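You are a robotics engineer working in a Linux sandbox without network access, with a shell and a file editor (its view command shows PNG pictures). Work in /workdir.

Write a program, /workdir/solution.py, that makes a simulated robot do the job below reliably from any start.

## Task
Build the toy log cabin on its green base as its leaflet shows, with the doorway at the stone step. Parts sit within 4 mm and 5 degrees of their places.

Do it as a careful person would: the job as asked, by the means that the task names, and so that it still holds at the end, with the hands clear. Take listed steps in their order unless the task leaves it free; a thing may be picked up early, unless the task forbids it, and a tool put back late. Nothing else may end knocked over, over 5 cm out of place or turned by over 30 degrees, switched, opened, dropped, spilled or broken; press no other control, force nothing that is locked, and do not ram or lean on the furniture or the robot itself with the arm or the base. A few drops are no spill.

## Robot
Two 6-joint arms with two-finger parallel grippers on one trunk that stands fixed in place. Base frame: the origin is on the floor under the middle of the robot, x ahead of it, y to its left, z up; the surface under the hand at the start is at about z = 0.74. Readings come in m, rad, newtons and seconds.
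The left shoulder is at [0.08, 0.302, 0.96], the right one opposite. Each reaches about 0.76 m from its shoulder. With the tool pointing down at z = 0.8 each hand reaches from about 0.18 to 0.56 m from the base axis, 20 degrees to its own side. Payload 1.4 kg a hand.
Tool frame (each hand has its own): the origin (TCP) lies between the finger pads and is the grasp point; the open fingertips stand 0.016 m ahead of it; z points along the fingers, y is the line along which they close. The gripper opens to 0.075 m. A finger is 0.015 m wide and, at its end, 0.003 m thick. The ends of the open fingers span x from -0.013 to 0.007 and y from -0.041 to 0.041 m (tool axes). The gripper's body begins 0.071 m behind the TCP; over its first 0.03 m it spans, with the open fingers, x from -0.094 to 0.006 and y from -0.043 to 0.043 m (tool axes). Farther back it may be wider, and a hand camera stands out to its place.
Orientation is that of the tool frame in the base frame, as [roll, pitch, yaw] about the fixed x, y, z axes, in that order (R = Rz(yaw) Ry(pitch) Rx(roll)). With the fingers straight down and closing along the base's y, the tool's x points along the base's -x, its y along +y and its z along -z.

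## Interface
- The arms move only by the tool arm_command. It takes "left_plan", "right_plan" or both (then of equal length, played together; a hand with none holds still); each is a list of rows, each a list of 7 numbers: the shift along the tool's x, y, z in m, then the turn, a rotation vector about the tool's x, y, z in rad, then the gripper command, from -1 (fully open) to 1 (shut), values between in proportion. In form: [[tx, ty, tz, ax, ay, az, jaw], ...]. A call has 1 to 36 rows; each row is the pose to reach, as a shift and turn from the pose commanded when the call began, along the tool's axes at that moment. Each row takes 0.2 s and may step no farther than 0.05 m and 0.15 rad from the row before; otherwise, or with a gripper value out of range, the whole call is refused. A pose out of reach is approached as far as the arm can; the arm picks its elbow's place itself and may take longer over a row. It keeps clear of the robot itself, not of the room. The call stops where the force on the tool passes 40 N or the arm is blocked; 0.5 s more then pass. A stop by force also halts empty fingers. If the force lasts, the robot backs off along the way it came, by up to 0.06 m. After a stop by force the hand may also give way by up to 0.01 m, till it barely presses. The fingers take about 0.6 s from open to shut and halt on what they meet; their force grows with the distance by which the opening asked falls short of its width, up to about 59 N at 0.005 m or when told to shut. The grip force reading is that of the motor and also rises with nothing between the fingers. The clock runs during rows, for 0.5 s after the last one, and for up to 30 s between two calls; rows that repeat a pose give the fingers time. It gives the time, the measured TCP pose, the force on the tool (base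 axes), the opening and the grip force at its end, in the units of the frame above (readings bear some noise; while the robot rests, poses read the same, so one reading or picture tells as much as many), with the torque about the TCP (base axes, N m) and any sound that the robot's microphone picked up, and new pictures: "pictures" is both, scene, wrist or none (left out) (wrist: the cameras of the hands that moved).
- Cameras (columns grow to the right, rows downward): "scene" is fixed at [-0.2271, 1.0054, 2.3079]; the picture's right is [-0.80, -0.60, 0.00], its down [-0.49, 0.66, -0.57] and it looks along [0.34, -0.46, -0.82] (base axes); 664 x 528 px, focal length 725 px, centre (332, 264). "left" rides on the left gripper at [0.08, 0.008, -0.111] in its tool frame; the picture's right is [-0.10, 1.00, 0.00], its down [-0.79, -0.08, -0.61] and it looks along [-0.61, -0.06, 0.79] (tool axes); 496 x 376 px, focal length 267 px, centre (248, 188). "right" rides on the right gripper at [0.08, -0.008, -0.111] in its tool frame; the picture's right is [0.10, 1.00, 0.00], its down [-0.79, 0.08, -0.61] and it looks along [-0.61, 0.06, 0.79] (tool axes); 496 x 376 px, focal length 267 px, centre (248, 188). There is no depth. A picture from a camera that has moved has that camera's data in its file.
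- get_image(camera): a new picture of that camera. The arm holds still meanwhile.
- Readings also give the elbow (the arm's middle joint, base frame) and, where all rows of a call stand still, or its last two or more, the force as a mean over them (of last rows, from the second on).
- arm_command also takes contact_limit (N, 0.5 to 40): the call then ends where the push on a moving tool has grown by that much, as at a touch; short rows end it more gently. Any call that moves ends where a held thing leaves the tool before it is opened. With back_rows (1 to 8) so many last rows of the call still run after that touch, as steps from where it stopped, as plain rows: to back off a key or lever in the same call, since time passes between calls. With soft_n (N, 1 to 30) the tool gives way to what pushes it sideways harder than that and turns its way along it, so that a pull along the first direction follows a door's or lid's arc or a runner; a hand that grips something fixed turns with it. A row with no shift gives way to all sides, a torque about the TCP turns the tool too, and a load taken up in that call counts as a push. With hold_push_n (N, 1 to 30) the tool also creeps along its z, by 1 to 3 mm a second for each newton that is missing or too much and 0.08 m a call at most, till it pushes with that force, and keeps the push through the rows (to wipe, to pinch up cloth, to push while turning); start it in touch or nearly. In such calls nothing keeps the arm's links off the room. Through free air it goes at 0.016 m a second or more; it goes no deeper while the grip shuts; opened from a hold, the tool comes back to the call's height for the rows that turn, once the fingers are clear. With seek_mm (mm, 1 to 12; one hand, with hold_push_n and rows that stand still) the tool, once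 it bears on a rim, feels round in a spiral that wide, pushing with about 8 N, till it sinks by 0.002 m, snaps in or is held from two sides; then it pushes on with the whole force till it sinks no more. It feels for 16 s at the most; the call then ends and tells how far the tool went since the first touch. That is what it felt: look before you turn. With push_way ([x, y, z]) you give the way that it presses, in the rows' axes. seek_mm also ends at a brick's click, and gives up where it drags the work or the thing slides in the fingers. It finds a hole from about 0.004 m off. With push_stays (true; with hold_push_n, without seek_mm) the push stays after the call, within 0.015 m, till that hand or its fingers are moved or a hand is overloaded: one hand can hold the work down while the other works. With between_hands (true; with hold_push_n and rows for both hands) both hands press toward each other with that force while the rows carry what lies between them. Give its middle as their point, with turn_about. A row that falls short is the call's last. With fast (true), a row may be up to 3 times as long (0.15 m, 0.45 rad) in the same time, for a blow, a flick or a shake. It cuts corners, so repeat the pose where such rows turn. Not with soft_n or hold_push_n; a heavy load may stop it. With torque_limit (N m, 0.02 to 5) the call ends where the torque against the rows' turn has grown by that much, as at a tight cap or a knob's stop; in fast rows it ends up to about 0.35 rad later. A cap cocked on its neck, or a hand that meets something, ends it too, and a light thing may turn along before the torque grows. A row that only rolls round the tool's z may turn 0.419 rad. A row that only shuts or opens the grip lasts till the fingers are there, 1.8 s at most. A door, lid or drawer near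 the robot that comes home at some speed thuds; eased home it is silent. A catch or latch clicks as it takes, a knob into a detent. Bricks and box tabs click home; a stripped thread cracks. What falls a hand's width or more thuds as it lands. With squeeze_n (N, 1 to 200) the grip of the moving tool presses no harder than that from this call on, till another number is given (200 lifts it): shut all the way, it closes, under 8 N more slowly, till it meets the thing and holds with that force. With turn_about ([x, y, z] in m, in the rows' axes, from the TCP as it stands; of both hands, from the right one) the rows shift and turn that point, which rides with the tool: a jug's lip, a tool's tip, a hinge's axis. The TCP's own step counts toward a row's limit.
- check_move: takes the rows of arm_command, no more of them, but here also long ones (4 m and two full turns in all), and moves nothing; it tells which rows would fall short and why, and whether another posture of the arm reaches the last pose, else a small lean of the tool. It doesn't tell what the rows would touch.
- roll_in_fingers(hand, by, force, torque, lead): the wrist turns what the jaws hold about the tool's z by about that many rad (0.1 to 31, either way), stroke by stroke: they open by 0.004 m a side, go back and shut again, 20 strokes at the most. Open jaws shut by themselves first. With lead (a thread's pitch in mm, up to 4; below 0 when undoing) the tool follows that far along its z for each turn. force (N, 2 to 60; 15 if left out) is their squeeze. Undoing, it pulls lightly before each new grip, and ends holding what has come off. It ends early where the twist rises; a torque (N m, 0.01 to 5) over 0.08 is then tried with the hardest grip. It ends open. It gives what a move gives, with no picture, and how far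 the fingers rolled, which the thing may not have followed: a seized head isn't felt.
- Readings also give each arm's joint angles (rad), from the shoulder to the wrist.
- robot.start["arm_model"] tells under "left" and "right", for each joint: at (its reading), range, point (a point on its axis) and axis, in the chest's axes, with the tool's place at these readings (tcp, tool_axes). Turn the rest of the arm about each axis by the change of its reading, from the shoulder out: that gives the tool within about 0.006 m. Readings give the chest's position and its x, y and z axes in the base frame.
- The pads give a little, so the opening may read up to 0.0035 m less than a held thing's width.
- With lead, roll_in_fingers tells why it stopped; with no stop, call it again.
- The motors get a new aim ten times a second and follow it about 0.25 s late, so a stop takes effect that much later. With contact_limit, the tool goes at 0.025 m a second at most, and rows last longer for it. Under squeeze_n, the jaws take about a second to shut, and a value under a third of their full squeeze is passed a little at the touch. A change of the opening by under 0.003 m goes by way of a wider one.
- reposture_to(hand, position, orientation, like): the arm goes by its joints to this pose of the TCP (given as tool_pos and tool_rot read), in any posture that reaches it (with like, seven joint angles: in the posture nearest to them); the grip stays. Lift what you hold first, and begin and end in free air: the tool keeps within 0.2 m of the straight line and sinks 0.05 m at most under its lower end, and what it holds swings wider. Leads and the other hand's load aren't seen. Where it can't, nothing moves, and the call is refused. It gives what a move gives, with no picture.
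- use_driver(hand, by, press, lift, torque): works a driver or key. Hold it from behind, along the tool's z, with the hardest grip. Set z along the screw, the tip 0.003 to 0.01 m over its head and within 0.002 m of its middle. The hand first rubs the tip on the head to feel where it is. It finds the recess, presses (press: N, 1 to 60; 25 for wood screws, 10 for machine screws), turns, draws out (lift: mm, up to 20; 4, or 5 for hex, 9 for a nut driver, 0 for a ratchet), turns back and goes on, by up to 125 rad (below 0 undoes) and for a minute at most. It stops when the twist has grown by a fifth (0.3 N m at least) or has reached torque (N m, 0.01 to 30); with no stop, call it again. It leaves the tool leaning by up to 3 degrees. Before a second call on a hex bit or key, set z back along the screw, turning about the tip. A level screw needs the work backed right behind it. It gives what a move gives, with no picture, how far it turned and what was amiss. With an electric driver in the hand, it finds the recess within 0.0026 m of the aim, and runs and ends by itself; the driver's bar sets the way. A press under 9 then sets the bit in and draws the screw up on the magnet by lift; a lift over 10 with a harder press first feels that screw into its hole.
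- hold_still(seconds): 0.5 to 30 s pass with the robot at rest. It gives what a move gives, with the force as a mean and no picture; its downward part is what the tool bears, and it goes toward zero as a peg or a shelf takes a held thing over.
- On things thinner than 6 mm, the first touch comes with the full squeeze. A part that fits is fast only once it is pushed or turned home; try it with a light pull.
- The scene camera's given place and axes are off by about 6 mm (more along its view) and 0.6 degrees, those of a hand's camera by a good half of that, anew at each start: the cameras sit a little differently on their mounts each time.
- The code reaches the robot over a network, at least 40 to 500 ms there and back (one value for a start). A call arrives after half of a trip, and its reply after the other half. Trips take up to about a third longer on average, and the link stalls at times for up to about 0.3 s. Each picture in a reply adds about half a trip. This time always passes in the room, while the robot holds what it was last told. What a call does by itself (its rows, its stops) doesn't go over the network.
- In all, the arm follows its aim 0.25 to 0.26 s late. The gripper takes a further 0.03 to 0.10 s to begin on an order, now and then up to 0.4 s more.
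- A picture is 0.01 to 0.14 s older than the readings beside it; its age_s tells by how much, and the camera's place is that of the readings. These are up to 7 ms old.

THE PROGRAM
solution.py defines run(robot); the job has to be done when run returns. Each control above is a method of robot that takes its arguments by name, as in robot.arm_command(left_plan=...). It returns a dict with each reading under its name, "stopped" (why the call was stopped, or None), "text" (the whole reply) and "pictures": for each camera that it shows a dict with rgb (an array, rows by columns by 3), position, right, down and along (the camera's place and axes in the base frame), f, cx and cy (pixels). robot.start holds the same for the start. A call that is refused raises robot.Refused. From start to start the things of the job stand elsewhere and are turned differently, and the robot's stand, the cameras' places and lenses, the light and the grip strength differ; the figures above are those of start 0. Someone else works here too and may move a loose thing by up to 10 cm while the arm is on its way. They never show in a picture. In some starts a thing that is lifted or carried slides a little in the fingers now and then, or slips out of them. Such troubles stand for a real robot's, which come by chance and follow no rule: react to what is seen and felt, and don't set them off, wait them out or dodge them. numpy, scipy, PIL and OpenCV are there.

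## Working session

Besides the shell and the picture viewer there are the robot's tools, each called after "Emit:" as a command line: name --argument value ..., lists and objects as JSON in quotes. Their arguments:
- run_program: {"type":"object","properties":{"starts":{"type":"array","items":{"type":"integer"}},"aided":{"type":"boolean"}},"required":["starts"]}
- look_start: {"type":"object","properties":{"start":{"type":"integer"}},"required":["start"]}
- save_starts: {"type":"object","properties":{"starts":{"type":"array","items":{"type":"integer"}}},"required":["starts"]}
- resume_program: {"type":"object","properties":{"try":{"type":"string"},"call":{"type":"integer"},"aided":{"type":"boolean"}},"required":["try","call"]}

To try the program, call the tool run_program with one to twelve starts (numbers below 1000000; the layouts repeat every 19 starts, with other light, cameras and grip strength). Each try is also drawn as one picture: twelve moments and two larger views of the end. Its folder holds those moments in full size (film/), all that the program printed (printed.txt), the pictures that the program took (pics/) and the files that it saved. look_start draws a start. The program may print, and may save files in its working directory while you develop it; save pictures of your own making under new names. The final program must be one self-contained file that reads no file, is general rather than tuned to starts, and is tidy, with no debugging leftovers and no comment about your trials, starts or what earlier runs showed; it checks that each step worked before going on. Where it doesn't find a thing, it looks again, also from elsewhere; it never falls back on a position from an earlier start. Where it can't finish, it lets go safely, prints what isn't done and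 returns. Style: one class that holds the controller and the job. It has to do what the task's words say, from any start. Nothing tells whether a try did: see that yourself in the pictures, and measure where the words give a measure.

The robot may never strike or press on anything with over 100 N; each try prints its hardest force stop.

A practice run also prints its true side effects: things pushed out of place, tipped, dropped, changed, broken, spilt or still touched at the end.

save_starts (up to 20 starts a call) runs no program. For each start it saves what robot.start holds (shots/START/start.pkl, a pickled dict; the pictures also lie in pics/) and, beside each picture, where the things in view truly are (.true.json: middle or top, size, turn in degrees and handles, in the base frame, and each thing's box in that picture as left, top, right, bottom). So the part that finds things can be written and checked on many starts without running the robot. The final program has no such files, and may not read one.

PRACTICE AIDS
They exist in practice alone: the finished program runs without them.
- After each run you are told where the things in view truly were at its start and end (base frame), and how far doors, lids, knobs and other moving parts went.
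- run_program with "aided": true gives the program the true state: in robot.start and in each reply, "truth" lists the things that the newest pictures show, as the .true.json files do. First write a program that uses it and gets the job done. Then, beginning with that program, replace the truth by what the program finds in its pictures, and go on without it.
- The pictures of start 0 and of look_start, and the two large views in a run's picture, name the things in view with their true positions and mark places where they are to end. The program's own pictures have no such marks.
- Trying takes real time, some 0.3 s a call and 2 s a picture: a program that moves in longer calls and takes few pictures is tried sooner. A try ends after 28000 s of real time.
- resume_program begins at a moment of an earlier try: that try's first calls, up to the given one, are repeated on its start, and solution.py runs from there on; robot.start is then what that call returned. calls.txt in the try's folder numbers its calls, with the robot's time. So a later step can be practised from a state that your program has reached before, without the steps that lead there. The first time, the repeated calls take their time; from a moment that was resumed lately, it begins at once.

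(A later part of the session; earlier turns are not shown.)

```bash
cd /workdir && cat src/f_look.py src/g_move.py
```

```text
    def observe(self, arm, picture, focus=None):
        """Brings all that is known into line with a picture; the part in focus gets more care."""
        view = self.view_from(arm, picture)
        if self.base is None and not self.find_base(view, arm):
            return
        self.cov[arm.slot, arm.slot][-6:, -6:] += np.diag(DRIFT / 5) ** 2
        if arm.held:
            self.refresh(arm.held)
        areas = {part: (self.outline(view, arm, part) & ~view.hidden).sum() for part in self.things()}
        bodies = [arm.hand] + [part for part in areas if areas[part] > 40]
        trust = np.array([arm.held is None] + [True] * (len(bodies) - 1), float)
        prior = self.mean
        landmark = max((part for part in areas if part.parent is None), key=areas.get)
        if areas[landmark] > 300:
            self.take_hint(view, arm, landmark)
        fit = self.match(view, arm, bodies, trust, (10, 6, 3, 2), prior)
        absent = np.array([0] + [self.absence(view, arm, body) for body in bodies[1:]])
        self.note('fit', [(b.kind, round(q, 2), round(a, 2)) for b, q, a in zip(bodies, fit.support, absent)])  # DEV
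        least = np.array([(0.3 if body is focus else 0.5) * (body in self.loose()) for body in bodies])
        cabin = np.array([self.base in (body, body.parent) for body in bodies])
        astray = areas[self.base] > 4000 and fit.support[cabin].max() < 0.25
        gone = is_gone(absent, fit.support) | (fit.support < least) | (cabin & astray)
        if gone.any():
            self.mean, trust = prior, trust * ~gone
            fit = self.match(view, arm, bodies, trust, (10, 6, 3, 2), prior)
        self.cov = fit.cov
        for body, share, found, lack in zip(bodies, fit.support, fit.found, absent):
            there = not is_gone(lack, share)
            body.support, body.found = share * there, found * there
        if astray:
            self.refit(view, arm, bodies, trust, self.base)
        self.base.lost = astray and self.base.support < 0.25
        if focus in bodies and focus.support < focus.expected:
            self.refit(view, arm, bodies, trust, focus)
            focus.expected = np.clip(focus.support - 0.1, 0.25, 0.7)
        for part in self.loose():
            if part in bodies and is_gone(self.absence(view, arm, part), part.support):
                self.forget(part)
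        if arm.held is None:
            self.discover(view, arm)

    def refresh(self, part):
        """Each picture shows a held part alike, so only a clear shift is kept from the last one."""
        shift = self.mean[part.slot]
        self.reset(part, part.parent, moved(part.anchor, shift - np.clip(shift, -part.play, part.play)), part.play)

    def forget(self, part):
        """Strikes a part off the list, and makes the table round its last place worth a look."""
        self.note('forget', part.kind)  # DEV
        self.parts.remove(part)
        self.rouse(0.1 + 2 * (norm(CELLS[:, :2] - self.place(part)[:2, 3], axis=1) < 0.15))

    def rouse(self, interest):
        self.interest, self.searched = self.interest + interest * IN_REACH, False
        for arm in self.arms:
            arm.views = None

    def loose(self, kind=None):
        return [part for part in self.parts if part.parent is None and kind in (None, part.kind)]

    def missing(self):
        return Counter(seat.kind for seat in SEATS) - Counter(part.kind for part in self.parts)

    def things(self):
        return [self.base, *self.parts] if self.base else []

    def absence(self, view, arm, body):
        """The share of a body's outline in which the ground shows."""
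        labels = view.labels[grown(self.outline(view, arm, body), -1) & ~view.hidden]
        return ((labels == TABLE) | ((labels == GREEN) & (body is not self.base))).sum() / (len(labels) + 30)

    def shift_by_colour(self, view, arm, body, steps):
        """The place in the camera's frame, near the known one, where a body covers its colour best."""
        others = [self.outline(view, arm, part) for part in self.parts if part is not body]
        worth = colour_worth(view, body.solid.colour, np.any([view.hidden, *others], 0))
        return climb(view, worth, body.solid.bulk, self.relate(arm.camera, [body])[0][0], steps)[1]

    def take_hint(self, view, arm, body):
        """Where the camera's place is too unsure for edges, starts from a body's patch of colour."""
        (place,), effect = self.relate(arm.camera, [body])
        doubt = effect @ self.cov @ effect.T
        if np.sqrt(np.trace(doubt[:3, :3])) * view.focal / norm(place[:3, 3]) < 6:
            return
        steps = np.diag(spread(8, 8, 6, 2, 2, 3))[range(6) if body is self.base else [0, 1]]
        found = self.shift_by_colour(view, arm, body, steps)
        sigma = spread(2, 2, 2, 1.5, 1.5, 1) if body is self.base else spread(2, 2, 9, 9, 9, 9)
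        miss, cov = twist_to(place, found), self.cov
        if miss @ inv(doubt + np.diag(sigma ** 2)) @ miss < 36:
            self.assume(arm.camera, body, found, sigma)
        self.cov = cov

    def refit(self, view, arm, bodies, trust, part):
        """Fits a part afresh from several starts, and keeps the best fit if it is clearly better.

        The farther a fit has a held part slide from where it was gripped, the more edges have to bear it out.
        """
        def slide():
            return abs((part.grip.tool @ self.local(part))[2, 3]) if part is arm.held else 0

        index = bodies.index(part)
        trust = np.where(np.arange(len(bodies)) == index, 1, trust)
        sigma, ways = spread(4, 2, 4, 4, 6, 3) if part.parent else spread(5, 5, 0.2, 1, 0.2, 5), [0, 1, 5]
        starts = [self.local(part)]
        if part is self.base:
            sigma = spread(16, 16, 0.1, 0.05, 0.05, 6)
        elif part is arm.held:
            sigma, ways = np.where(part.sliding, 4, 2) * part.play, np.flatnonzero(part.sliding)
            starts += [inv(part.grip.tool) @ pose(-drop * MM * UP) for drop in range(0, 21, 5)]
        along = np.eye(3)[ways[0]] * MM
        shifts = [-5 * along, 5 * along, 5 * MM * UP, -14 * along, 14 * along]
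        starts += [starts[0] @ pose(shift) for shift in shifts[:5 if part.parent else 2]]
        found = self.place(arm.camera) @ self.shift_by_colour(view, arm, part, np.diag(sigma)[ways])
        mean, cov, slid = self.mean, self.cov, slide()
        best = (max(part.support + 0.1, 0.35), mean, cov, part.anchor)
        for count, start in enumerate([inv(self.place(part.parent)) @ found, *starts]):
            if best[0] > 0.85 or (count > 2 and part.support > 0.6):
                break
            self.mean, self.cov = mean.copy(), cov.copy()
            self.reset(part, part.parent, start, sigma)
            fit = self.match(view, arm, bodies, trust, (6, 3, 2), self.mean)
            self.note('refit', part.kind, round(fit.support[index], 2), fit.found[index], part.found, twist_to(starts[0], self.local(part)) / UNIT)  # DEV
            needed = (0.95 + 40 * np.clip(slide() - slid, 0, 0.01)) * part.found
            if fit.support[index] > best[0] and fit.found[index] > needed and self.absence(view, arm, part) < 0.25:
                part.support, part.found, slid = fit.support[index], fit.found[index], slide()
                best = (part.support, self.mean, fit.cov, start)
        _, self.mean, self.cov, part.anchor = best

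    def find_base(self, view, arm):
        if ((view.labels == GREEN) & ~view.hidden).sum() < 8000:
            return False
        camera = self.place(arm.camera)
        misfit, place = recognise_base(view, camera, view.hidden)
        self.note('base', round(misfit, 2))  # DEV
        step = silhouette(view, shape(SHAPES['base'].pieces[1:2]), place)
        if misfit < 0.15 and (step & ~view.hidden & (view.labels > GREEN)).sum() > max(200, 0.6 * step.sum()):
            self.base = self.new_frame(None, level(camera @ place, TABLE_Z), spread(40, 40, 0.1, 0.05, 0.05, 10),
                                       kind='base', solid=SHAPES['base'], support=1, lost=False)
        return self.base is not None

    def discover(self, view, arm):
        """Adds the loose parts that are not known well, and maps the free table.

        A part has to show whole, but for an end at the table's very front, under the robot's trunk.
        """
        sure = [part for part in self.things() if part is self.base or part.parent or part.support > 0.8]
        known = grown(np.any([self.outline(view, arm, part) for part in sure], 0), 3)
        cut = view.hidden.copy()
        cut[[0, -1]] = cut[:, [0, -1]] = True
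        camera, ground_shows = self.place(arm.camera), known | (view.labels == TABLE)
        odd = np.zeros_like(cut)
        for colours, kinds, size in (([WOOD, BROWN, RED], KINDS[:-1], 0.25),
                                     ([GREY], KINDS[-1:], 0.09 * ('chimney' in self.missing()))):
            patches = grown(grown(np.isin(view.labels, colours) & ~known & ~view.hidden, -1), 1)
            blobs = cv2.connectedComponents(patches.astype(np.uint8))[1]
            for index in np.flatnonzero(np.bincount(blobs.ravel())[1:] > 120) + 1:
                blob = blobs == index
                ring = grown(blob, 5) & ~grown(blob, 2) & ~cut
                if not ring.any() or ground_shows[ring].mean() < 0.7:
                    continue
                corners = ground(view, camera, np.argwhere(blob)[::20, ::-1], TABLE_Z)
                if norm(corners - camera[:3, 3], axis=1).max() < 2.4 * (camera[2, 3] - TABLE_Z):
                    odd |= blob & (norm(np.ptp(corners, axis=0)) < size)
                    cuts = ground(view, camera, np.argwhere(grown(blob, 3) & cut)[:, ::-1], TABLE_Z + 0.01)
                    if (cuts[:, 0] < TABLE_FRONT + 0.025).all() and (norm(cuts - cuts[:1], axis=1) < 0.06).all():
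                        self.add_part(view, arm, *recognise(view, camera, blob, known | cut, kinds))
        known = grown(np.any([self.outline(view, arm, part) for part in self.things()], 0), 4)
        self.map_table(view, camera, cut, known, grown(odd & ~known, -3))

    def add_part(self, view, arm, score, kind, place):
        """Takes a guess for a part if its edges bear it out better than those of a part known there."""
        if score < 0.7:
            return
        mean, cov = self.mean, self.cov
        part = self.new_frame(None, place, spread(8, 8, 0.2, 1, 0.2, 8), kind=kind, solid=SHAPES[kind],
                              seat=None, seated=False, handy=False, moves=0, failures=defaultdict(float))
        fit = self.match(view, arm, [arm.hand, part], np.arange(2), (5, 3, 2), self.mean)
        part.support, self.cov = fit.support[1], fit.cov
        middle = np.array([[(*place[:3, 3], 0)]])
        rivals = [other for other in self.loose() if room_between(middle, [(other.solid, self.place(other))]) < 0.003]
        self.note('new', kind, round(score, 2), round(part.support, 2), len(rivals))  # DEV
        if part.support < max([0.7] + [other.support + 0.05 for other in rivals]):
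            self.mean, self.cov = mean, cov
        elif [other.kind for other in rivals] == [kind]:
            same = rivals[0]
            turns = part.solid.symmetries
            turn = turns[np.trace(inv(self.place(same)) @ self.place(part) @ turns, axis1=1, axis2=2).argmax()]
            self.reset(same, part, turn, np.zeros(6))
            self.hand_over(same, None)
            same.support, self.mean, self.cov = part.support, self.mean[:-6], self.cov[:-6, :-6]
        else:
            self.parts = [other for other in self.parts if other not in rivals] + [part]

    def map_table(self, view, camera, cut, known, odd):
        """Notes where the table shows. Round odd patches, which no known part explains, interest grows."""
        points = carry(inv(camera), CELLS)
        x, y = np.clip(project(view, points), 0, view.size - 1).astype(int).T
        seen = ~cut[y, x] & (norm(points, axis=1) < 2.5 * (camera[2, 3] - TABLE_Z))
        self.table += np.where(view.labels[y, x] == TABLE, 1, -0.3 * ~known[y, x]) * seen
        round_odd = grown((seen & odd[y, x]).reshape(len(CELL_X), -1), 7).ravel()
        self.interest = np.where(round_odd, 3, self.interest * np.where(seen, 0.08, 1))

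    # Moving. Paths are planned in true joint angles.

    def solve(self, arm, hands, bend=LEAST_BEND):
        """The true joint angles that bring the hand to these poses, and whether they do."""
        return inverse(arm.chain, inv(self.local(arm.parent)) @ hands @ inv(self.local(arm.hand)), bend)

    def hand_at(self, arm, angles):
        return self.local(arm.parent) @ forward(arm.chain, angles)[0] @ self.local(arm.hand)

    def reading_for(self, arm, angles, lag):
        return angles - self.errors(arm, angles - self.errors(arm, angles, lag)[0], lag)[0]

    def take_readings(self, arm, angles):
        turn, arm.angles = angles - arm.angles, angles
        arm.lag = np.clip(arm.lag + turn / PLAY, -1, 1)
        kept, drift = np.exp(-norm(turn) / 0.4), slice(arm.slot.stop - 6, arm.slot.stop)
        self.mean[drift] *= kept
        self.cov[drift] *= kept
        self.cov[:, drift] *= kept
        self.cov[drift, drift] += np.diag(DRIFT ** 2) * (1 - kept ** 2)

    def send(self, arm, commands, opening=None, **options):
        """Plays joint commands as rows; a new opening comes with the last. Gives the last reply.

        Rows count from the pose last commanded. A call that is cut short leaves that pose unknown,
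        so it is then set anew; a stop also takes the other hand's command back to where that hand is.
        """
        for first in range(0, len(commands), 36):
            tools = forward(arm.chain, np.array([arm.command, *commands[first:first + 36]]))[0]
            rows = np.c_[twist_to(tools[0], tools[1:]), np.full(len(tools) - 1, 1 - 2 * arm.opening / OPEN)]
            last = first + 36 >= len(commands)
            if last and opening is not None:
                arm.opening, rows[-1, 6] = opening, 1 - 2 * opening / OPEN
            reply = self.robot.arm_command(**{arm.name + '_plan': rows.tolist()}, **(options if last else {}))
            arm.command = commands[first:first + 36][-1]
            if reply['stopped'] or 'out of reach' in reply['text']:
                self.note('STOP', reply['stopped'], [l for l in reply['text'].split('\n') if 'reach' in l])  # DEV
                return {**self.reanchor(arm, reply), 'stopped': reply['stopped'] or 'out of reach'}
        return reply

    def reanchor(self, arm, reply):
        for each in self.arms if reply['stopped'] else [arm]:
            each.command = joint_readings(each.chain, reply, each.name)
        with suppress(self.robot.Refused):
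            reply = self.robot.reposture_to(hand=arm.name, position=reply[arm.name + '_tool_pos'],
                                            orientation=reply[arm.name + '_tool_rot'],
                                            like=reply[arm.name + '_joint angles'])
        return reply

    def read(self, reply):
        for arm in self.arms:
            arm.width = reply[arm.name + '_width']
            self.take_readings(arm, joint_readings(arm.chain, reply, arm.name))

    def drive(self, arm, path, step=STRIDE, look=True, focus=None, free=True):
        """Moves through joint angles, making up for friction and backlash, and then looks.

        Joints that are to stay get a command in the middle of their dead band, where they don't creep.
        """
        commands, corners = [arm.command], []
        here, lag, way = self.true_angles(arm), arm.lag, np.zeros(6)
        for there in path:
            way = np.where(abs(there - here) > 1e-4, np.sign(there - here), way)
            lag = np.where(way, way, lag)
            lead = way * (dead_band(arm.chain, there) + np.where(way > 0, *arm.push)) - SAG
            if step < STRIDE:
                commands += joint_steps(arm.chain, commands[-1], self.reading_for(arm, here, lag) + lead, STRIDE)
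            corners.append(self.reading_for(arm, there, lag))
            commands += joint_steps(arm.chain, commands[-1], corners[-1] + lead, step)
            here = there
        rest = max(2 - len(commands), min(1 + look * (1 + (here[2] < TRAVEL_BEND)), len(commands) // 4))
        reply = self.send(arm, commands[1:] + commands[-1:] * rest, **({'pictures': 'wrist'} if look else {}))
        for corner in corners[:-1] if not reply['stopped'] else ():
            self.take_readings(arm, corner)
        self.read(reply)
        miss = (arm.angles - corners[-1]) * abs(way)
        self.note('drive', len(commands) - 1 + rest, way.astype(int), miss * 1000, reply['stopped'] or '')  # DEV
        if step == STRIDE or reply['stopped']:
            arm.push = arm.push / 2
        elif free:
            arm.push = np.clip(arm.push - 0.5 * miss * way * np.array([way > 0, way < 0]), -0.005, 0.01)
        if arm.held and (arm.width < arm.held.grip.least - MM or 'left the tool' in (reply['stopped'] or '')):
            raise Slipped
        if look:
            pictures = reply.get('pictures') or self.robot.get_image(camera=arm.name)['pictures']
            self.observe(arm, pictures[arm.name], focus)
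        return not reply['stopped']

    def relax(self, arm, **options):
        self.drive(arm, [self.true_angles(arm)], CREEP, **options)

    def set_fingers(self, arm, opening):
        slack = joint_steps(arm.chain, arm.command, arm.angles - SAG, STRIDE) or [arm.command]
        self.read(self.send(arm, slack + slack[-1:], opening, squeeze_n=SQUEEZE))

    def joint_twists(self, arm, frame):
        """A frame's twist for each joint's turn, as columns."""
        return adjoint(inv(self.place(frame)) @ self.place(arm)) @ forward(arm.chain, self.true_angles(arm))[1]

    def nudge(self, arm, frame, goal, gauge, caution):
        """Brings a frame nearer to a goal, by those joints that do more good than their jitter harms."""
        in_tool = inv(self.place(arm)) @ self.place(frame)
        used = np.array(list(product((0, 1), repeat=6)))[:, None]
        there = np.tile(self.true_angles(arm), (len(used), 1))
        low, high = joint_limits(arm.chain)
        for _ in range(2):
            tools, twists, _ = forward(arm.chain, there)
            miss = gauge @ twist_to(self.local(arm.parent) @ tools @ in_tool, goal)[..., None]
            effects = gauge @ adjoint(inv(in_tool)) @ twists * used
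            rows = np.swapaxes(effects, 1, 2)
            turns = np.linalg.solve(rows @ effects + 100 * np.eye(6), rows @ miss)
            turns = np.clip(there + turns[..., 0], low - 0.025, high + 0.025) - there
            there = there + turns
        left = miss - effects @ turns[..., None]
        best = ((left ** 2).sum((1, 2)) + caution * ((effects * jitter(there[0])) ** 2).sum((1, 2))).argmin()
        return best > 0 and self.drive(arm, [there[best]], CREEP, look=False)

    def misfit(self, frame, goal, gauge):
        """How far a frame is from a goal. A gauge turns a twist into shares of what is allowed."""
        self.note('miss', twist_to(self.place(frame), goal) / UNIT, (gauge @ twist_to(self.place(frame), goal)))  # DEV
        return abs(gauge @ twist_to(self.place(frame), goal)).max()

    def settle(self, arm, frame, goal, gauge, tries):
        """Nudges a frame to a goal by the arm's readings alone. Says whether the arm has moved."""
        for done in range(tries):
            if self.misfit(frame, goal, gauge) < 1 + done / 15:
                return done > 0
            if not self.nudge(arm, frame, goal, gauge, 0.25 if done < tries - 2 else 1):
                return done > 0
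        return True

    def steer(self, arm, frame, goal, gauge, focus):
        """Settles and looks till a frame is seen at its goal, which is asked for anew after each look.

        Gives the misfit that is left.
        """
        for done in range(3):
            if self.misfit(frame, goal(), gauge) < 1.2 + done / 8 or self.apart(frame, goal()):
                break
            if not self.settle(arm, frame, goal(), gauge, 7):
                break
            self.relax(arm, focus=focus)
        return self.misfit(frame, goal(), gauge)

    def apart(self, frame, goal):
        """Whether a frame is too far from a goal to be nudged there."""
        return (abs(twist_to(self.place(frame), goal)) > spread(40, 40, 40, 20, 20, 20)).any()

    def hand_cloud(self, arm, opening):
        """The balls that stand for a hand and what it holds."""
        held = [carry_balls(self.local(arm.held), part_balls(arm.held.solid))] if arm.held else []
        return np.vstack([hand_balls(round(opening, 3)), *held])

    def obstacles(self, skip=None, seat=None):
        """What stands on the table now, or what will stand there when a seat's turn has come."""
        things = [part for part in self.things() if part is not skip and part.parent in (None, self.base)]
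        built = []
        if seat:
            turn = self.seats.index(seat)
            wanted = [later.kind for later in self.seats[turn + 1:]] + ['base']
            things = [part for part in things if part.kind in wanted and part.parent is None]
            built = [(SHAPES[done.kind], self.place(self.base) @ done.place) for done in self.seats[:turn]]
        return [(part.solid, self.place(part)) for part in things] + built

    def room(self, arm, angles, opening, obstacles, loaded=True):
        """How much room an arm has at each of these postures; the fingers may come closest."""
        hands, wrist = self.hand_at(arm, angles), forward(arm.chain, angles)[2][..., 3:5, :]
        wrist = np.concatenate([carry(self.local(arm.parent), wrist), np.full((len(angles), 2, 1), 0.05)], -1)
        cloud = self.hand_cloud(arm, opening) if loaded else hand_balls(opening)
        balls = np.concatenate([carry_balls(hands, cloud), wrist], 1)
        gaps = np.minimum(room_between(balls, obstacles), room_between(balls, self.fixtures) - 0.004)
        y, z, radius = np.moveaxis(balls[..., 1:], -1, 0)
        gaps = np.minimum(gaps, np.minimum(y - self.sides[0], self.sides[1] - y) - radius)
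        gaps = np.minimum(gaps, np.minimum(y * arm.side + 0.27, z - TABLE_Z + np.where(radius, 0.008, 0.02)) - radius)
        return (gaps - 0.006 * (radius > 0)).min(1)

    def has_room(self, arm, hand, skip=None):
        """Whether a hand pose is in reach and clear of all but one part."""
        angles = self.solve(arm, hand[None])[0]
        return (norm(twist_to(self.hand_at(arm, angles[0]), hand)[:3]) < 0.004
                and self.room(arm, angles, max(arm.opening, arm.width), self.obstacles(skip))[0] > -0.002)

    def route(self, arm, hand):
        """The lowest path to a hand pose that keeps well over all that stands on the table."""
        opening, obstacles = max(arm.opening, arm.width), self.obstacles()
        goal = self.solve(arm, hand)[0]
        ends = self.hand_at(arm, np.array([self.true_angles(arm), goal]))
        x, y, z, radius = np.moveaxis(carry_balls(ends, self.hand_cloud(arm, opening)), -1, 0)
        near = norm(ends[0, :2, 3] - ends[1, :2, 3]) < 0.03 and norm(twist_to(*ends)[3:]) < 0.3
        floor = ends[:, 2, 3].max() if near else TABLE_Z + 0.064 + (ends[:, 2, 3] - z.min(1)).max()
        _, side, top = SHAPES['robot'].high
        under = (z - radius < top) & (abs(y) - radius < side)
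        ends[:, 0, 3] += np.maximum(0, (SHAPES['robot'].high[0] + 0.015 + radius - x) * under).max(1)
        bend, lows = LEAST_BEND if near else TRAVEL_BEND, self.solve(arm, ends)[0]
        wanted = np.full(7, 0.008 if near else 0.024 if arm.held else 0.016)
        wanted[[0, -1]] = np.minimum(wanted[0], self.room(arm, lows, opening, obstacles) - 0.002)
        routes = []
        for pull, height in product((0, 0.06, 0.14), floor + np.arange(0, 0.17, 0.02)):
            tops = ends.copy()
            tops[:, 2, 3] = np.maximum(ends[:, 2, 3], height)
            highs = self.solve(arm, tops)[0]
            vias = self.hand_at(arm, np.linspace(*self.solve(arm, tops, bend)[0], 4))
            vias[:, 2, 3] = np.linspace(*tops[:, 2, 3], 4)
            vias[:, 0, 3] -= np.clip(vias[:, 0, 3] - 0.42, 0, pull)
            path = np.vstack([lows[0], highs[0], self.solve(arm, vias, bend)[0], highs[1], lows[1]])
            rooms = self.room(arm, np.linspace(path[:-1], path[1:], 7).reshape(-1, 6), opening, obstacles)
            routes.append((np.maximum(wanted - rooms.reshape(7, -1), 0).sum(), path))
            if routes[-1][0] == 0:
                break
        path = np.vstack([min(routes, key=lambda route: route[0])[1], goal])
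        self.note('travel', len(routes), round(min(route[0] for route in routes) * 1000))  # DEV
        for i in reversed(range(len(path) - 1)):
            path[i] = np.where(abs(path[i] - path[i + 1]) < 0.01, path[i + 1], path[i])
        return path

    def travel(self, arm, hand, **options):
        """Takes a hand to a pose, with the other one out of the way. After a stop it tries once more, slowly."""
        for other in self.arms:
            if other is not arm and not other.parked:
                self.park(other)
        arm.parked = False
        return any(self.drive(arm, self.route(arm, hand), step, **options) for step in (STRIDE, STRIDE / 2))

    def park(self, arm):
        for height in (0.96, 1.02):
            hand = hand_pose((0.26, arm.side * 0.36, height), 10 * arm.side)
            arm.parked = arm.parked or self.drive(arm, self.route(arm, hand), look=False)
        if not arm.parked:
            raise GiveUp(f'the {arm.name} arm is stuck')
```

```bash
cd /workdir && cat src/h_survey.py src/i_plan.py
```

```text
    # Finding the parts.

    def best_view(self, interest):
        """The arm and hand pose whose picture would show most of the cells of interest."""
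        cells = np.arange(len(CELLS)).reshape(len(CELL_X), -1)[::4, ::4].ravel()
        x, y, yaw, lean = np.array(list(product((0.25, 0.33, 0.41, 0.49), np.arange(-0.06, 0.5, 0.08),
                                                range(-90, 91, 30), (-10, 5, 20, 35)))).T
        views = []
        for arm in self.arms:
            hands = hand_pose(np.c_[x, y * arm.side, 0.955 + lean * MM], yaw * arm.side, lean)
            if arm.views is None:
                angles, reached = self.solve(arm, hands)
                arm.views = 1.0 * (reached & (self.room(arm, angles, OPEN, self.obstacles()) > 0.02))
            usable = np.flatnonzero(arm.views)
            hands = hands[usable]
            cameras = hands @ self.local(arm.camera)
            points = carry(inv(cameras), CELLS[cells])
            right, down = np.moveaxis(points[..., :2] / np.maximum(points[..., 2:], 0.01), -1, 0)
            worth = np.clip((0.85 - abs(right)) * 5, 0, 1) * np.clip((0.27 - abs(down + 0.39)) * 8, 0, 1)
            worth *= (cameras[:, :1, 3] > 0.32) | (CELLS[cells, 0] > 0.24)
            scores = worth * np.clip((0.55 - norm(points, axis=-1)) * 6, 0, 1) @ interest[cells]
            scores *= (0.8 if arm.parked else 1) * (1 - 0.3 * norm(hands[:, :3, 3] - self.place(arm.hand)[:3, 3], axis=1))
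            scores *= arm.views[usable]
            views.append((scores.max(), arm, hands[scores.argmax()], usable[scores.argmax()]))
        score, arm, hand, best = max(views, key=lambda view: view[0])
        arm.views[(np.hypot(x - x[best], y - y[best]) < 0.09) & (yaw == yaw[best])] *= 0.5
        return score, arm, hand

    def look_at(self, arm, point, yaw, lean, distance, focus=None):
        """Looks at a point from a given side, if there is room for that."""
        hand = hand_pose((0, 0, 0), yaw * arm.side, lean)
        hand[:3, 3] = point - carry(hand @ self.local(arm.camera), np.array([[0, -0.3, 0.95]]) * distance)[0]
        hand[2, 3] = max(hand[2, 3], point[2] + 0.1)
        angles = self.solve(arm, hand)[0]
        if self.room(arm, angles[None], OPEN, self.obstacles())[0] > 0.015:
            arm.opening = OPEN
            self.travel(arm, self.hand_at(arm, angles), focus=focus)

    def search(self, enough=np.inf):
        """Looks where there is most to see, till all parts are known and no view is worth enough."""
        for _ in range(30):
            if not self.missing() and enough == np.inf:
                break
            score, arm, hand = self.best_view(self.interest)
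            self.note('survey', round(score), len(self.parts))  # DEV
            if score < (1 if self.missing() else enough):
                break
            arm.opening = OPEN
            self.travel(arm, hand)
        self.searched = True

    def survey(self):
        """Looks round till the base, the leaflet and all parts are known."""
        for arm in self.arms:
            self.fit_fingers(arm, self.robot.start['pictures'][arm.name])
        spots = [(0.41, 0.02), (0.5, -0.05), (0.32, 0.05), (0.42, -0.12), (0.45, 0.15)]
        for arm, yaw, spot in product(self.arms, (-10, -70), spots):
            if self.base is None:
                self.look_at(arm, np.array([*spot, TABLE_Z]), yaw, 10, 0.35)
        if self.base is None:
            raise GiveUp('the base was not found')
        for arm in sorted(self.arms, key=lambda arm: arm.parked):
            for side in ((-80, 5, 0.28), (15, 15, 0.28)):
                self.look_at(arm, self.place(self.base)[:3, 3] + 0.02 * UP, *side)
        self.search(40)
        self.map_room()
        self.seats = sorted(SEATS, key=lambda seat: (seat.step, -(self.place(self.base) @ seat.place)[0, 3]))

    def map_room(self):
        """Takes the leaflet's place and the table's sides from the map."""
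        score, place = leaflet_place(self.table)
        if score > 0.4:
            self.fixtures[1] = (SHAPES['leaflet'], place)
        free = (self.table > 0).reshape(len(CELL_X), -1).sum(0) > 20
        self.sides = CELL_Y[free][[0, -1]]
        self.note('room', round(score, 2), place[:2, 3], round(np.arctan2(place[1, 0], place[0, 0]) / DEG), self.sides)  # DEV

    # Planning.

    def rate(self, arm, part, places, obstacles, among, picking=False):
        """The cost of some of the grips on a part, at each of these places and in each of its turns."""
        tools, entries, rises, openings, swings = (
            grip_values(part.kind, name) for name in ('tool', 'entry', 'rise', 'opening', 'swings'))
        places = (places[:, None] @ part.solid.symmetries)[:, :, None]
        costs = np.zeros((*places.shape[:2], len(tools))) + np.where(among, 0, np.inf)
        if picking:
            chosen = np.isfinite(costs) & swings
            swung = carry_balls((places @ entries @ inv(tools))[chosen], part_balls(part.solid))
            costs[chosen] = np.where(room_between(swung, obstacles + self.fixtures).min(1) > 0, 0, np.inf)
            tools = entries
        low, leeway = places @ tools, 0.4 if picking else 0.3
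        for hands in (low, pose(way_out(low) * (rises[:, None] + 0.01)) @ low):
            angles, chosen = np.zeros((*costs.shape, 6)), np.isfinite(costs)
            angles[chosen], reached = self.solve(arm, hands[chosen])
            costs[chosen] += np.where(reached, (np.maximum(0.9 - angles[chosen, 2], 0) / leeway) ** 2, np.inf)
            for opening in np.unique(openings[np.isfinite(costs).any((0, 1))]):
                chosen = np.isfinite(costs) & (openings == opening)
                room = self.room(arm, angles[chosen], opening, obstacles, loaded=False)
                costs[chosen] += np.where(room > MM, (np.maximum(0.006 - room, 0) / 0.003) ** 2, np.inf)
        chosen = np.isfinite(costs)
        costs[chosen] += 2 * (room_between(carry_balls(hands[chosen], SIGHT), self.fixtures).min(1) < 0)
        return costs

    def rate_pick(self, arm, part, among, seat=None):
        """The cost of the grips on a part where it lies, now or when a seat's turn has come."""
        costs = self.rate(arm, part, self.place(part)[None], self.obstacles(part, seat), among, picking=True)[0]
        return costs + grip_values(part.kind, 'cost') + part.failures[arm]

    def rate_put(self, arm, part, seat, among):
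        goal = self.place(self.base) @ seat.place
        costs = self.rate(arm, part, goal[None], self.obstacles(part, seat), among)[0]
        return costs + grip_values(part.kind, 'doubt') + 2 * self.setbacks[seat, arm]

    def best_move(self, arm, part, here, there, **target):
        """The cheapest way to take a part to a seat or a spot, given the costs of the grips at both ends."""
        costs = here[:, None] + there
        first, second, index = np.unravel_index(costs.argmin(), costs.shape)
        turn, grip = part.solid.symmetries[first], Record(**vars(grips_for(part.kind)[index]))
        grip.tool, grip.entry = turn @ grip.tool, turn @ grip.entry
        choice = np.full(here.shape, False)
        choice[first, index] = True
        return Record(cost=costs.min(), arm=arm, part=part, grip=grip, choice=choice,
                      turn=part.solid.symmetries[second] @ inv(turn), **target)

    def free_spots(self, part):
        """Places on the table, in reach of an arm, where a part has room all round."""
        x, y, yaw = np.array(list(product(np.arange(0.27, 0.6, 0.04), np.arange(-0.4, 0.45, 0.04),
                                          range(0, 180, 30)))).T
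        spots = pose(np.c_[x, y, 0 * x + TABLE_Z - part.solid.low[2]]) @ turned('z', yaw)
        balls = carry_balls(spots, part_balls(part.solid))
        room = room_between(balls, self.obstacles(part) + self.fixtures).min(1)
        cells = ((balls[..., :2] - CELLS[0, :2]) / CELL).round().astype(int)
        free = grown(self.table.reshape(len(CELL_X), -1) >= 0, -4)[cells[..., 0], cells[..., 1]].all(1)
        chosen = np.flatnonzero(free & (room > 0.012) & (np.hypot(x - 0.06, abs(y) - 0.3) < 0.52))
        return spots[self.random.permutation(chosen)[:150]]

    def relays(self, part, seat, picks):
        """Moves that set a part down on a free spot; their cost includes the way on to its seat."""
        def cheapest(costs):
            return np.isfinite(costs.min(0)) & (costs.min(0) <= np.sort(costs.min(0))[9])

        spots, onward, moves = self.free_spots(part), [], []
        for arm in self.arms:
            puts = self.rate_put(arm, part, seat, ~grip_values(part.kind, 'swings')) + grip_values(part.kind, 'cost')
            costs = self.rate(arm, part, spots, self.obstacles(part, seat), cheapest(puts))
            onward.append((costs + puts.min(0)).min((1, 2)))
        for arm, here in picks.items():
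            costs = self.rate(arm, part, spots, self.obstacles(part), cheapest(here))
            for spot, there, rest in zip(spots, costs, np.min(onward, 0)):
                detour = 3 + 2 * norm((spot - self.place(part))[:2, 3]) + min(rest, 40)
                moves.append(self.best_move(arm, part, here, there + detour, seat=None, spot=spot))
        return moves

    def plan(self, seat, parts, straight=True):
        """The best move toward a seat: straight there if that is allowed, or first to a spot."""
        moves = []
        for limit in (4, np.inf):
            among = grip_values(seat.kind, 'cost') < limit
            picks = {part: {arm: self.rate_pick(arm, part, among) for arm in self.arms} for part in parts}
            for arm in self.arms if straight else ():
                puts = self.rate_put(arm, parts[0], seat, among)
                moves += [self.best_move(arm, part, picks[part][arm], puts, seat=seat) for part in parts]
            if any(move.cost < 7 for move in moves):
                break
        else:
            part = min(parts, key=lambda part: np.min(list(picks[part].values())))
            moves += self.relays(part, seat, picks[part])
        return cheapest_of(moves)

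    def last_seat(self, part):
        return [seat for seat in self.seats if seat.kind == part.kind][-1]

    def is_endangered(self, part):
        """Whether the growing cabin will make a loose part much harder to pick up than it is now."""
        def ease(limit, seat=None):
            return min(self.rate_pick(arm, part, grip_values(part.kind, 'cost') < limit, seat).min()
                       for arm in self.arms)

        part.handy = part.handy or part.moves > 0 or ease(3, self.last_seat(part)) < 5
        return not part.handy and ease(np.inf, self.last_seat(part)) > ease(np.inf) + 4

    def next_move(self, seat):
        """What to do for an open seat: clear what lies on it, save parts from being walled in, or fill it."""
        for part in sorted((part for part in self.parts if part.seat), key=lambda part: -part.seat.step):
            if part.seat.step > seat.step:
                return self.plan(part.seat, [part], straight=False)
        for part in self.loose():
            if part.kind != seat.kind and self.is_endangered(part):
                move = self.plan(self.last_seat(part), [part], straight=False)
                if move:
                    return move
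        parts = [part for part in self.parts if part.seat is seat] or self.loose(seat.kind)
        move = self.plan(seat, parts)
        balls = np.array([carry_balls(self.place(part), part_balls(part.solid)) for part in parts])
        gaps = {part: room_between(balls, [(part.solid, self.place(part))]).min()
                for part in self.loose() if part not in parts}
        for part in sorted(gaps, key=gaps.get):
            if move is None and gaps[part] < 0.04:
                move = self.plan(self.last_seat(part), [part], straight=False)
        return move

    def seat_place(self, seat):
        """A seat's pose on the base, shifted with the parts that it rests on."""
        points, shifts = carry(seat.place, seat.bearings), np.zeros(seat.bearings.shape)
        for below in self.parts:
            if below.seat and below.seat.step < seat.step:
                inside = np.max([depth_in(hull, carry(inv(below.due), points)) for hull in below.solid.hulls], 0)
                shifts[inside > -MM] = (carry(self.local(below) @ inv(below.due), points) - points)[inside > -MM]
        shifts -= np.clip(shifts, -seat.slack, seat.slack)
        span = points[-1] - points[0]
        yaw = np.cross(span, shifts[-1] - shifts[0])[2] / (span @ span + 1e-9)
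        return pose(points.mean(0) + shifts.mean(0), yaw * UP) @ pose(-points.mean(0)) @ seat.place
```

```bash
cd /workdir && cat src/j_work.py src/z_run.py; cat src/dev.py build.sh
```

```text
    # Handling the parts.

    def pick(self, arm, part, grip):
        """Grips a part and lifts it. Gives up if the part is not as it was seen before."""
        def above(height):
            return lambda: pose(way_out(self.place(part) @ grip.entry) * height) @ self.place(part) @ grip.entry

        def in_place():
            return part in self.parts and part.support > 0.3 and self.has_room(arm, above(0)(), part)

        arm.opening, part.support, part.expected = grip.opening, 0, 0.7
        if not self.travel(arm, above(grip.rise + 0.015)(), focus=part):
            return False
        rough = np.diag(1 / spread(7, 4, 7, 3, 3, 3))
        if not (in_place() and self.steer(arm, arm.hand, above(grip.rise + 0.013), rough, part) < 1.8 and in_place()):
            return False
        fine = np.diag(1 / spread(2.5, 2, 1.5, 2, 2.5, 2))
        self.settle(arm, arm.hand, above(0)(), fine, 5)
        if self.misfit(arm.hand, above(0)(), fine) > 2:
            return False
        self.hand_over(part, arm.hand)
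        arm.held, part.seat, part.seated, part.grip = part, None, False, grip
        self.set_fingers(arm, 0)
        self.note('gripped', round(arm.width / MM, 1), 'of', grip.width / MM)  # DEV
        if not grip.least < arm.width < grip.width + 0.003:
            self.let_go(arm, None)
            self.back_off(arm, way_out(self.place(arm.hand)), grip.rise + 0.015, part)
            return False

        # The pads square the part up; along them it stays as it was seen, and there it may slide.
        across = abs(grip.tool[:2, 1]).argmax()
        part.sliding = np.array([across == 1, across == 0, True, across == 0 or grip.rounded, across == 1, False])
        part.play = np.where(part.sliding, spread(1, 1, 0.6, 1.2, 1, 1), spread(0.4, 0.4, 0.4, 0.6, 0.6, 0.6))
        seen = twist_to(inv(grip.entry), self.local(part))
        self.reset(part, arm.hand, moved(inv(grip.tool), seen * part.sliding), part.play)
        part.expected = 0.7
        self.back_off(arm, self.place(part)[:3, 2], 0.035, part)
        return True

    def back_off(self, arm, way, distance, focus=None):
        hands = pose(np.outer((0.3, 1), way * distance)) @ self.place(arm.hand)
        self.drive(arm, self.solve(arm, hands)[0], 2 * CREEP, focus=focus)

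    def let_go(self, arm, parent):
        part, arm.held = arm.held, None
        self.hand_over(part, parent)
        part.expected = 0.7
        self.set_fingers(arm, min(part.grip.opening, part.grip.width + 0.012))

    def press(self, arm, part, height):
        """Lowers a held part by the shoulder alone, a little firmer each time, till it is this low."""
        for firmness in (0.001, 0.003, 0.005):
            place = self.place(part)
            if place[2, 3] > height:
                rise = place[2, :3] @ self.joint_twists(arm, part)[:3, 1]
                turn = SHOULDER * (height - firmness - place[2, 3]) / rise
                self.drive(arm, [self.true_angles(arm) + turn], CREEP, look=False, free=False)

    def look_after_push(self, arm):
        self.loosen(self.base, spread(0.3, 0.3, 0, 0, 0, 0.1))
        for part in self.parts:
            self.loosen(part, JOLT * (part.parent is self.base))
        self.relax(arm, focus=arm.held)

    def lower(self, arm, part, goal, stages):
        """Lines a held part up so that the shoulder's arc leads it past each rim, and lowers it.

        Gives how far beside its goal the part was headed in the last stage that it came to, and that stage;
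        or nothing if it could not be lined up.
        """
        def lined_up():
            return moved(goal(), inv(upright) @ (arc * (stage.hover - stage.rim)))

        def height():
            return (self.place(part) - goal())[2, 3]

        upright = levelling(goal())
        for stage in [stage for stage in stages[:-1] if height() > stage.rim.max() - MM] + stages[-1:]:
            arc = upright @ self.joint_twists(arm, part)[:, 1]
            arc /= arc[2]
            sheared = (np.eye(6) - np.outer(arc - np.eye(6)[2], np.eye(6)[2])) @ upright
            if self.steer(arm, part, lined_up, sheared / stage.tolerance[:, None], part) > 4:
                self.note('BLOCKED')  # DEV
                return None
            offset = (sheared @ twist_to(lined_up(), self.place(part)))[:2]
            self.press(arm, part, goal()[2, 3] + stage.depth)
            self.look_after_push(arm)
            self.note('lower', offset / MM, twist_to(goal(), self.place(part)) / UNIT, round(part.support, 2))  # DEV
            if height() > stage.depth + MM:
                break
        return offset, stage

    def centre(self, move):
        """Shifts a held part that is down, and with it the parts below, toward the middle of their slack.

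        The second gable follows the first, as the ridge beam has to span both.
        """
        arm, part, seat = move.arm, move.part, move.seat
        twins = [other for other in self.parts if other.kind == part.kind == 'gable' and other.seat]
        shift = np.clip(sum((self.local(twin) - twin.due)[0, 3] for twin in twins), -MM, MM)
        due = pose((shift, 0, 0)) @ seat.place @ move.turn
        tolerance = np.maximum(seat.stages[0].tolerance * [0, 0, 0, 2, 2, 2],
                               spread(1.2, 0.55 if part.kind == 'gable' else 1.2, 1, 0, 0, 1))
        for _ in range(3):
            place, upright = self.place(part), levelling(self.place(part))
            miss = upright @ twist_to(place, self.place(self.base) @ due) * [1, 1, 0, 0, 0, 1]
            goal, gauge = moved(place, inv(upright) @ miss), upright / tolerance[:, None]
            self.note('centre', miss / UNIT)  # DEV
            if self.misfit(part, goal, gauge) < 1 or not self.nudge(arm, part, goal, gauge, 0.25):
                break
            self.look_after_push(arm)

    def put(self, move):
        """Sets a held part into its seat, or down on a spot of the table. Lets go once it is down."""
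        def goal():
            return (self.place(self.base) @ self.seat_place(seat) @ seat.tilt if seat else move.spot) @ move.turn

        arm, part, seat = move.arm, move.part, move.seat
        fit, aside, misses = seat or ON_TABLE, np.zeros(3), []
        hover = pose((fit.stages[0].hover + 0.018) * UP) @ goal()
        if not self.travel(arm, hover @ inv(self.local(part)), focus=part):
            return False
        for attempt, margin in enumerate(fit.margins):
            in_sight = not seat or (part.support > 0.15 and not self.base.lost)
            lowered = in_sight and self.lower(arm, part, lambda: goal() @ pose(aside), fit.stages)
            if not lowered:
                break
            gaps = carry(self.place(part), fit.bearings) - carry(goal(), fit.bearings)
            if gaps[:, 2].max() < margin and (not seat or abs(gaps).max() < 0.005):
                if seat:
                    self.centre(move)
                self.release(move, goal())
                return True
            offset, stage = lowered
            held, camera = (inv(level(goal(), 0)) @ [self.place(part), self.place(arm.camera)])[:, :3, 3]
            misses.append((aside[:2] + offset, stage))
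            aside[:2] = next_aim(misses, fit.stages, unit(held - camera)[:2])
            self.note('aim', fit.stages.index(stage), misses[-1][0] / MM, aside[:2] / MM)  # DEV
            stage = stage if attempt % 3 < 2 else fit.stages[0]
            self.back_off(arm, UP, max(goal()[2, 3] + stage.hover + MM - held[2], 0.003), part)
        return False

    def release(self, move, goal):
        """Opens the fingers, draws them back, and sees where the part has come to rest."""
        arm, part, seat = move.arm, move.part, move.seat
        self.let_go(arm, self.base if seat else None)
        part.moves, part.failures = part.moves + 1, defaultdict(float)
        if seat:
            part.seat, part.due = seat, seat.place @ move.turn
            rest = self.seat_place(seat) @ move.turn
            slid = np.clip(twist_to(rest, self.local(part)), -KNOCK, KNOCK) * [1, 1, 0, 0, 0, 1]
            self.reset(part, self.base, moved(rest, slid), np.zeros(6))
            self.doubt(self.neighbours(seat))
        else:
            self.reset(part, None, level(self.place(part), goal[2, 3]), spread(2, 2, 0.2, 1, 0.2, 2))
        self.back_off(arm, way_out(self.place(arm.hand)), part.grip.rise + 0.012, part)

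    def set_aside(self, move):
        """Frees the hand of a part that would not go down where it was meant to."""
        for _ in range(3):
            picks = {move.arm: np.where(move.choice, 0, np.inf)}
            aside = cheapest_of(self.relays(move.part, move.seat or self.last_seat(move.part), picks))
            if aside and self.put(aside):
                return
        raise GiveUp(f'a {move.part.kind} could not be set down')

    # Checking the cabin.

    def ends_step(self, seat):
        return seat is [other for other in self.seats if other.step == seat.step][-1]

    def neighbours(self, seat):
        """The parts to check once a seat is filled: its step's when that is whole, at the end the roof's too."""
        step = [other for other in self.seats if other.step == seat.step and self.ends_step(seat)]
        return [part for part in self.parts if part.seat in (self.seats[-3:] if seat is self.seats[-1] else [seat, *step])]

    def doubt(self, parts):
        for part in parts:
            self.loosen(part, KNOCK)
            part.support = 0

    def is_seated(self, part):
        """Whether a part lies in its seat. If so, the filter is told that it lies flat there."""
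        seat = part.seat
        rest = self.seat_place(seat) @ inv(seat.place) @ part.due
        heights = (carry(inv(rest) @ self.local(part), seat.bearings) - seat.bearings)[:, 2]
        miss = twist_to(part.due, self.local(part))
        self.note('seated', part.kind, miss / UNIT, heights / MM, round(part.support, 2))  # DEV
        if heights.max() > 0.0027 or norm(miss[:3]) > 0.0037 or norm(miss[3:]) > 4.5 * DEG:
            return False
        self.assume(self.base, part, rest, spread(5, 5, 0.3, 0.7, 0.3 if len(heights) > 1 else 1, 5))
        return True

    def inspect(self, arm, parts, sides=1):
        """Looks at parts till each has shown well in its seat from so many sides, or twice out of it."""
        verdicts = {part: [True] * bool(part.support > 0.5 and self.is_seated(part)) for part in parts}
        across = self.place(arm.hand)[:2, 1]
        facing = np.arctan2(-across[0], across[1]) * arm.side / DEG
        for part, yaw in product(parts, sorted((-60, 10, -110), key=lambda yaw: abs(yaw - facing) < 35)):
            unsure = [each for each in parts if sum(verdicts[each]) < sides and verdicts[each].count(False) < 2]
            if part in unsure:
                self.doubt(unsure)
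                part.expected = 0.7
                self.look_at(arm, self.place(part)[:3, 3], yaw, 10, 0.2, part)
                for each in unsure:
                    if each.support > (0.4 if each is part else 0.6):
                        verdicts[each].append(self.is_seated(each))
        for part in parts:
            part.seated = verdicts[part][-1:] == [True]
            if not verdicts[part]:
                self.forget(part)

    # The job.

    def open_seats(self):
        return [seat for seat in self.seats if not any(part.seat is seat and part.seated for part in self.parts)]

    def carry_out(self, move):
        arm, part, seat = move.arm, move.part, move.seat
        self.note('plan', part.kind, arm.name, round(move.cost, 1), self.place(part)[:2, 3], move.grip.label, 'seat %d' % self.seats.index(seat) if seat else move.spot[:2, 3])  # DEV
        try:
            if not self.pick(arm, part, move.grip):
                part.failures[arm] += 2 * move.choice
            elif not self.put(move):
                self.set_aside(move)
                self.setbacks[seat, arm] += 1
                below = [other for other in self.parts if other.seat and seat and other.seat.step == seat.step - 1]
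                self.doubt(below)
                self.inspect(arm, below)
            elif seat:
                self.inspect(arm, self.neighbours(seat), 1 + self.ends_step(seat))
        except Slipped:
            self.note('SLIPPED')  # DEV
            self.let_go(arm, None)
            self.forget(part)
            self.back_off(arm, UP, 0.04)

    def build(self):
        tries = Counter()
        while self.open_seats():
            seat = self.open_seats()[0]
            self.checkpoint(seat)  # DEV
            tries[seat] += 1
            if tries[seat] > 16:
                raise GiveUp(f'a {seat.kind} could not be seated')
            if not self.searched:
                self.search()
            known = self.loose(seat.kind) or any(part.seat is seat for part in self.parts)
            move = self.next_move(seat) if known else None
            if move:
                self.carry_out(move)
            else:
                tries[seat] += 4
                for part in self.loose(seat.kind):
                    self.forget(part)
                self.rouse(1)

    def clear_hands(self):
        """Lowers what a hand still holds till it rests, lets go, and takes both hands away."""
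        for arm in self.arms:
            if arm.held:
                with suppress(Slipped):
                    self.press(arm, arm.held, self.place(arm.held)[2, 3] - 0.02)
                self.let_go(arm, None)
                self.back_off(arm, UP, 0.05)
        for arm in sorted(self.arms, key=lambda arm: arm.parked):
            self.park(arm)

    def run(self):
        try:
            if self.base is not None:  # DEV
                self.survey = lambda: None  # DEV
            self.survey()
            self.build()
        except (GiveUp, self.robot.Refused) as reason:
            print(f'Not finished: {reason}. Not in place:', ', '.join(seat.kind for seat in self.open_seats()))
        with suppress(GiveUp, self.robot.Refused):
            self.clear_hands()


def run(robot):
    CabinBuilder(robot).run()


# ---- development hooks ----
import io, os, pickle, time, traceback, types
UNIT = spread(1, 1, 1, 1, 1, 1)
np.set_printoptions(precision=1, suppress=True, linewidth=200)


def draw(rgb, s, k=2):
    im = cv2.resize(rgb[..., ::-1].astype(np.uint8), None, fx=k, fy=k, interpolation=cv2.INTER_CUBIC)
    for p, f, c in zip(s.pixels, s.found, s.edges.coloured):
        cv2.circle(im, tuple(((p * k - .5) * 8).astype(int).tolist()), 6, ((0, 255, 0) if c else (255, 255, 0)) if f else ((0, 0, 255) if c else (255, 0, 255)), -1, cv2.LINE_AA, 3)
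    return im


class Saver(pickle.Pickler):
    def persistent_id(self, o):
        if o is Record: return ('R',)
        if isinstance(o, Record):
            for k, v in SHAPES.items():
                if o is v: return ('S', k)
            for i, v in enumerate(SEATS):
                if o is v: return ('T', i)


class Loader(pickle.Unpickler):
    def persistent_load(self, p):
        return {'R': lambda: Record, 'S': lambda: SHAPES[p[1]], 'T': lambda: SEATS[p[1]], 'B': lambda: SHAPES['robot'], 'U': lambda: SHAPES['unseen']}[p[0]]()


class Spy:
    def __init__(s, robot): s.r, s.start, s.Refused, s.calls, s.last, s.log = robot, robot.start, robot.Refused, 0, robot.start, []
    def __getattr__(s, name):
        def call(**kw):
            r = getattr(s.r, name)(**kw); s.calls += 1
            if name != 'check_move': s.last = r
            s.log.append((s.calls, name, kw, {k: v for k, v in r.items() if k not in ('pictures',)}))
            return r
        return call


class Dev(CabinBuilder):
    n = 0; lines = None; saving = True; quiet = True
    def note(self, *a):
        def f(x):
            if isinstance(x, list) and x and isinstance(x[0], tuple): return ' '.join('%s:%s%s' % (y[0][:3], y[1], '/%s' % y[2] if y[2] > .03 else '') for y in x)
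            if isinstance(x, np.ndarray) and x.shape == (2,): return str(x.round(3).tolist())
            return str(x)
        line = 'c%d p%d ' % (getattr(self.robot, 'calls', 0), self.n) + ' '.join(map(f, a))
        if self.lines is not None: self.lines.append(line)
        if self.saving: open('live.txt', 'a').write(line + '\n')
        if not self.quiet: print(line)
    def state(self):
        return {k: (v.astype(np.float32) if k in ('table', 'interest') else v) for k, v in vars(self).items() if k not in ('robot', 'shown', 'first', 'last_view', 'lines', 'quiet', 'saving', 'survey')}
    def dump(self, name, *more):
        with open(name, 'wb') as f: Saver(f).dump((self.state(), *more))
    def checkpoint(self, seat):
        if self.saving: self.dump('st/seat%02d_c%d.pkl' % (self.seats.index(seat), self.robot.calls))
    def match(self, *a):
        r = super().match(*a)
        if getattr(self, 'first', None) is None: self.first = self.shown
        return r
    def observe(self, arm, picture, focus=None):
        self.n += 1; self.first = None
        if self.saving:
            p = dict(picture); p['rgb'] = cv2.imencode('.png', p['rgb'])[1]
            self.dump('st/%03d.pkl' % self.n, arm, p, focus)
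        before = self.place(arm.hand); t = time.process_time()
        super().observe(arm, picture, focus)
        self.note('seen', arm.name, '%.1fs' % (time.process_time() - t), twist_to(before, self.place(arm.hand)) / UNIT, *(['held', twist_to(arm.held.anchor, self.local(arm.held)) / UNIT] if arm.held else []))
        if self.saving and self.first is not None: cv2.imwrite('st/%03d.jpg' % self.n, draw(picture['rgb'], self.first)[:560])


def restore(path, robot=None):
    with open(path, 'rb') as f: state, *more = Loader(f).load()
    b = Dev.__new__(Dev); vars(b).update(state); b.robot = robot
    return b, *more


def run(robot):
    os.makedirs('st', exist_ok=True)
    spy = Spy(robot); pickle.dump({k: v for k, v in robot.start.items() if k != 'pictures'}, open('start.pkl', 'wb'))
    if RESUME:
        b = restore(RESUME, spy)[0]; spy.calls = int(RESUME.split('_c')[-1][:-4])
    else: b = Dev(spy)
    b.lines = []; t = time.time()
    try: b.run()
    except Exception: print(traceback.format_exc()[-1500:])
    finally:
        open('log.txt', 'w').write('\n'.join(b.lines) + '\n'); b.dump('end.pkl'); pickle.dump(spy.log, open('calls.pkl', 'wb'))
        print('pictures', b.n, 'calls', spy.calls, 'clock', spy.last['clock'], 'real', round(time.time() - t), 'parts', len(b.parts))
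#!/bin/bash
# build.sh dev [resume-state] | final
cd /workdir
if [ "$1" = final ]; then cat src/[a-z]_*.py | grep -v '# DEV$' > solution.py
else (cat src/[a-z]_*.py src/dev.py; echo "RESUME = '$2'"; cat src/extra.py 2>/dev/null) > solution.py; fi
python3 -m py_compile solution.py && wc -l solution.py
```

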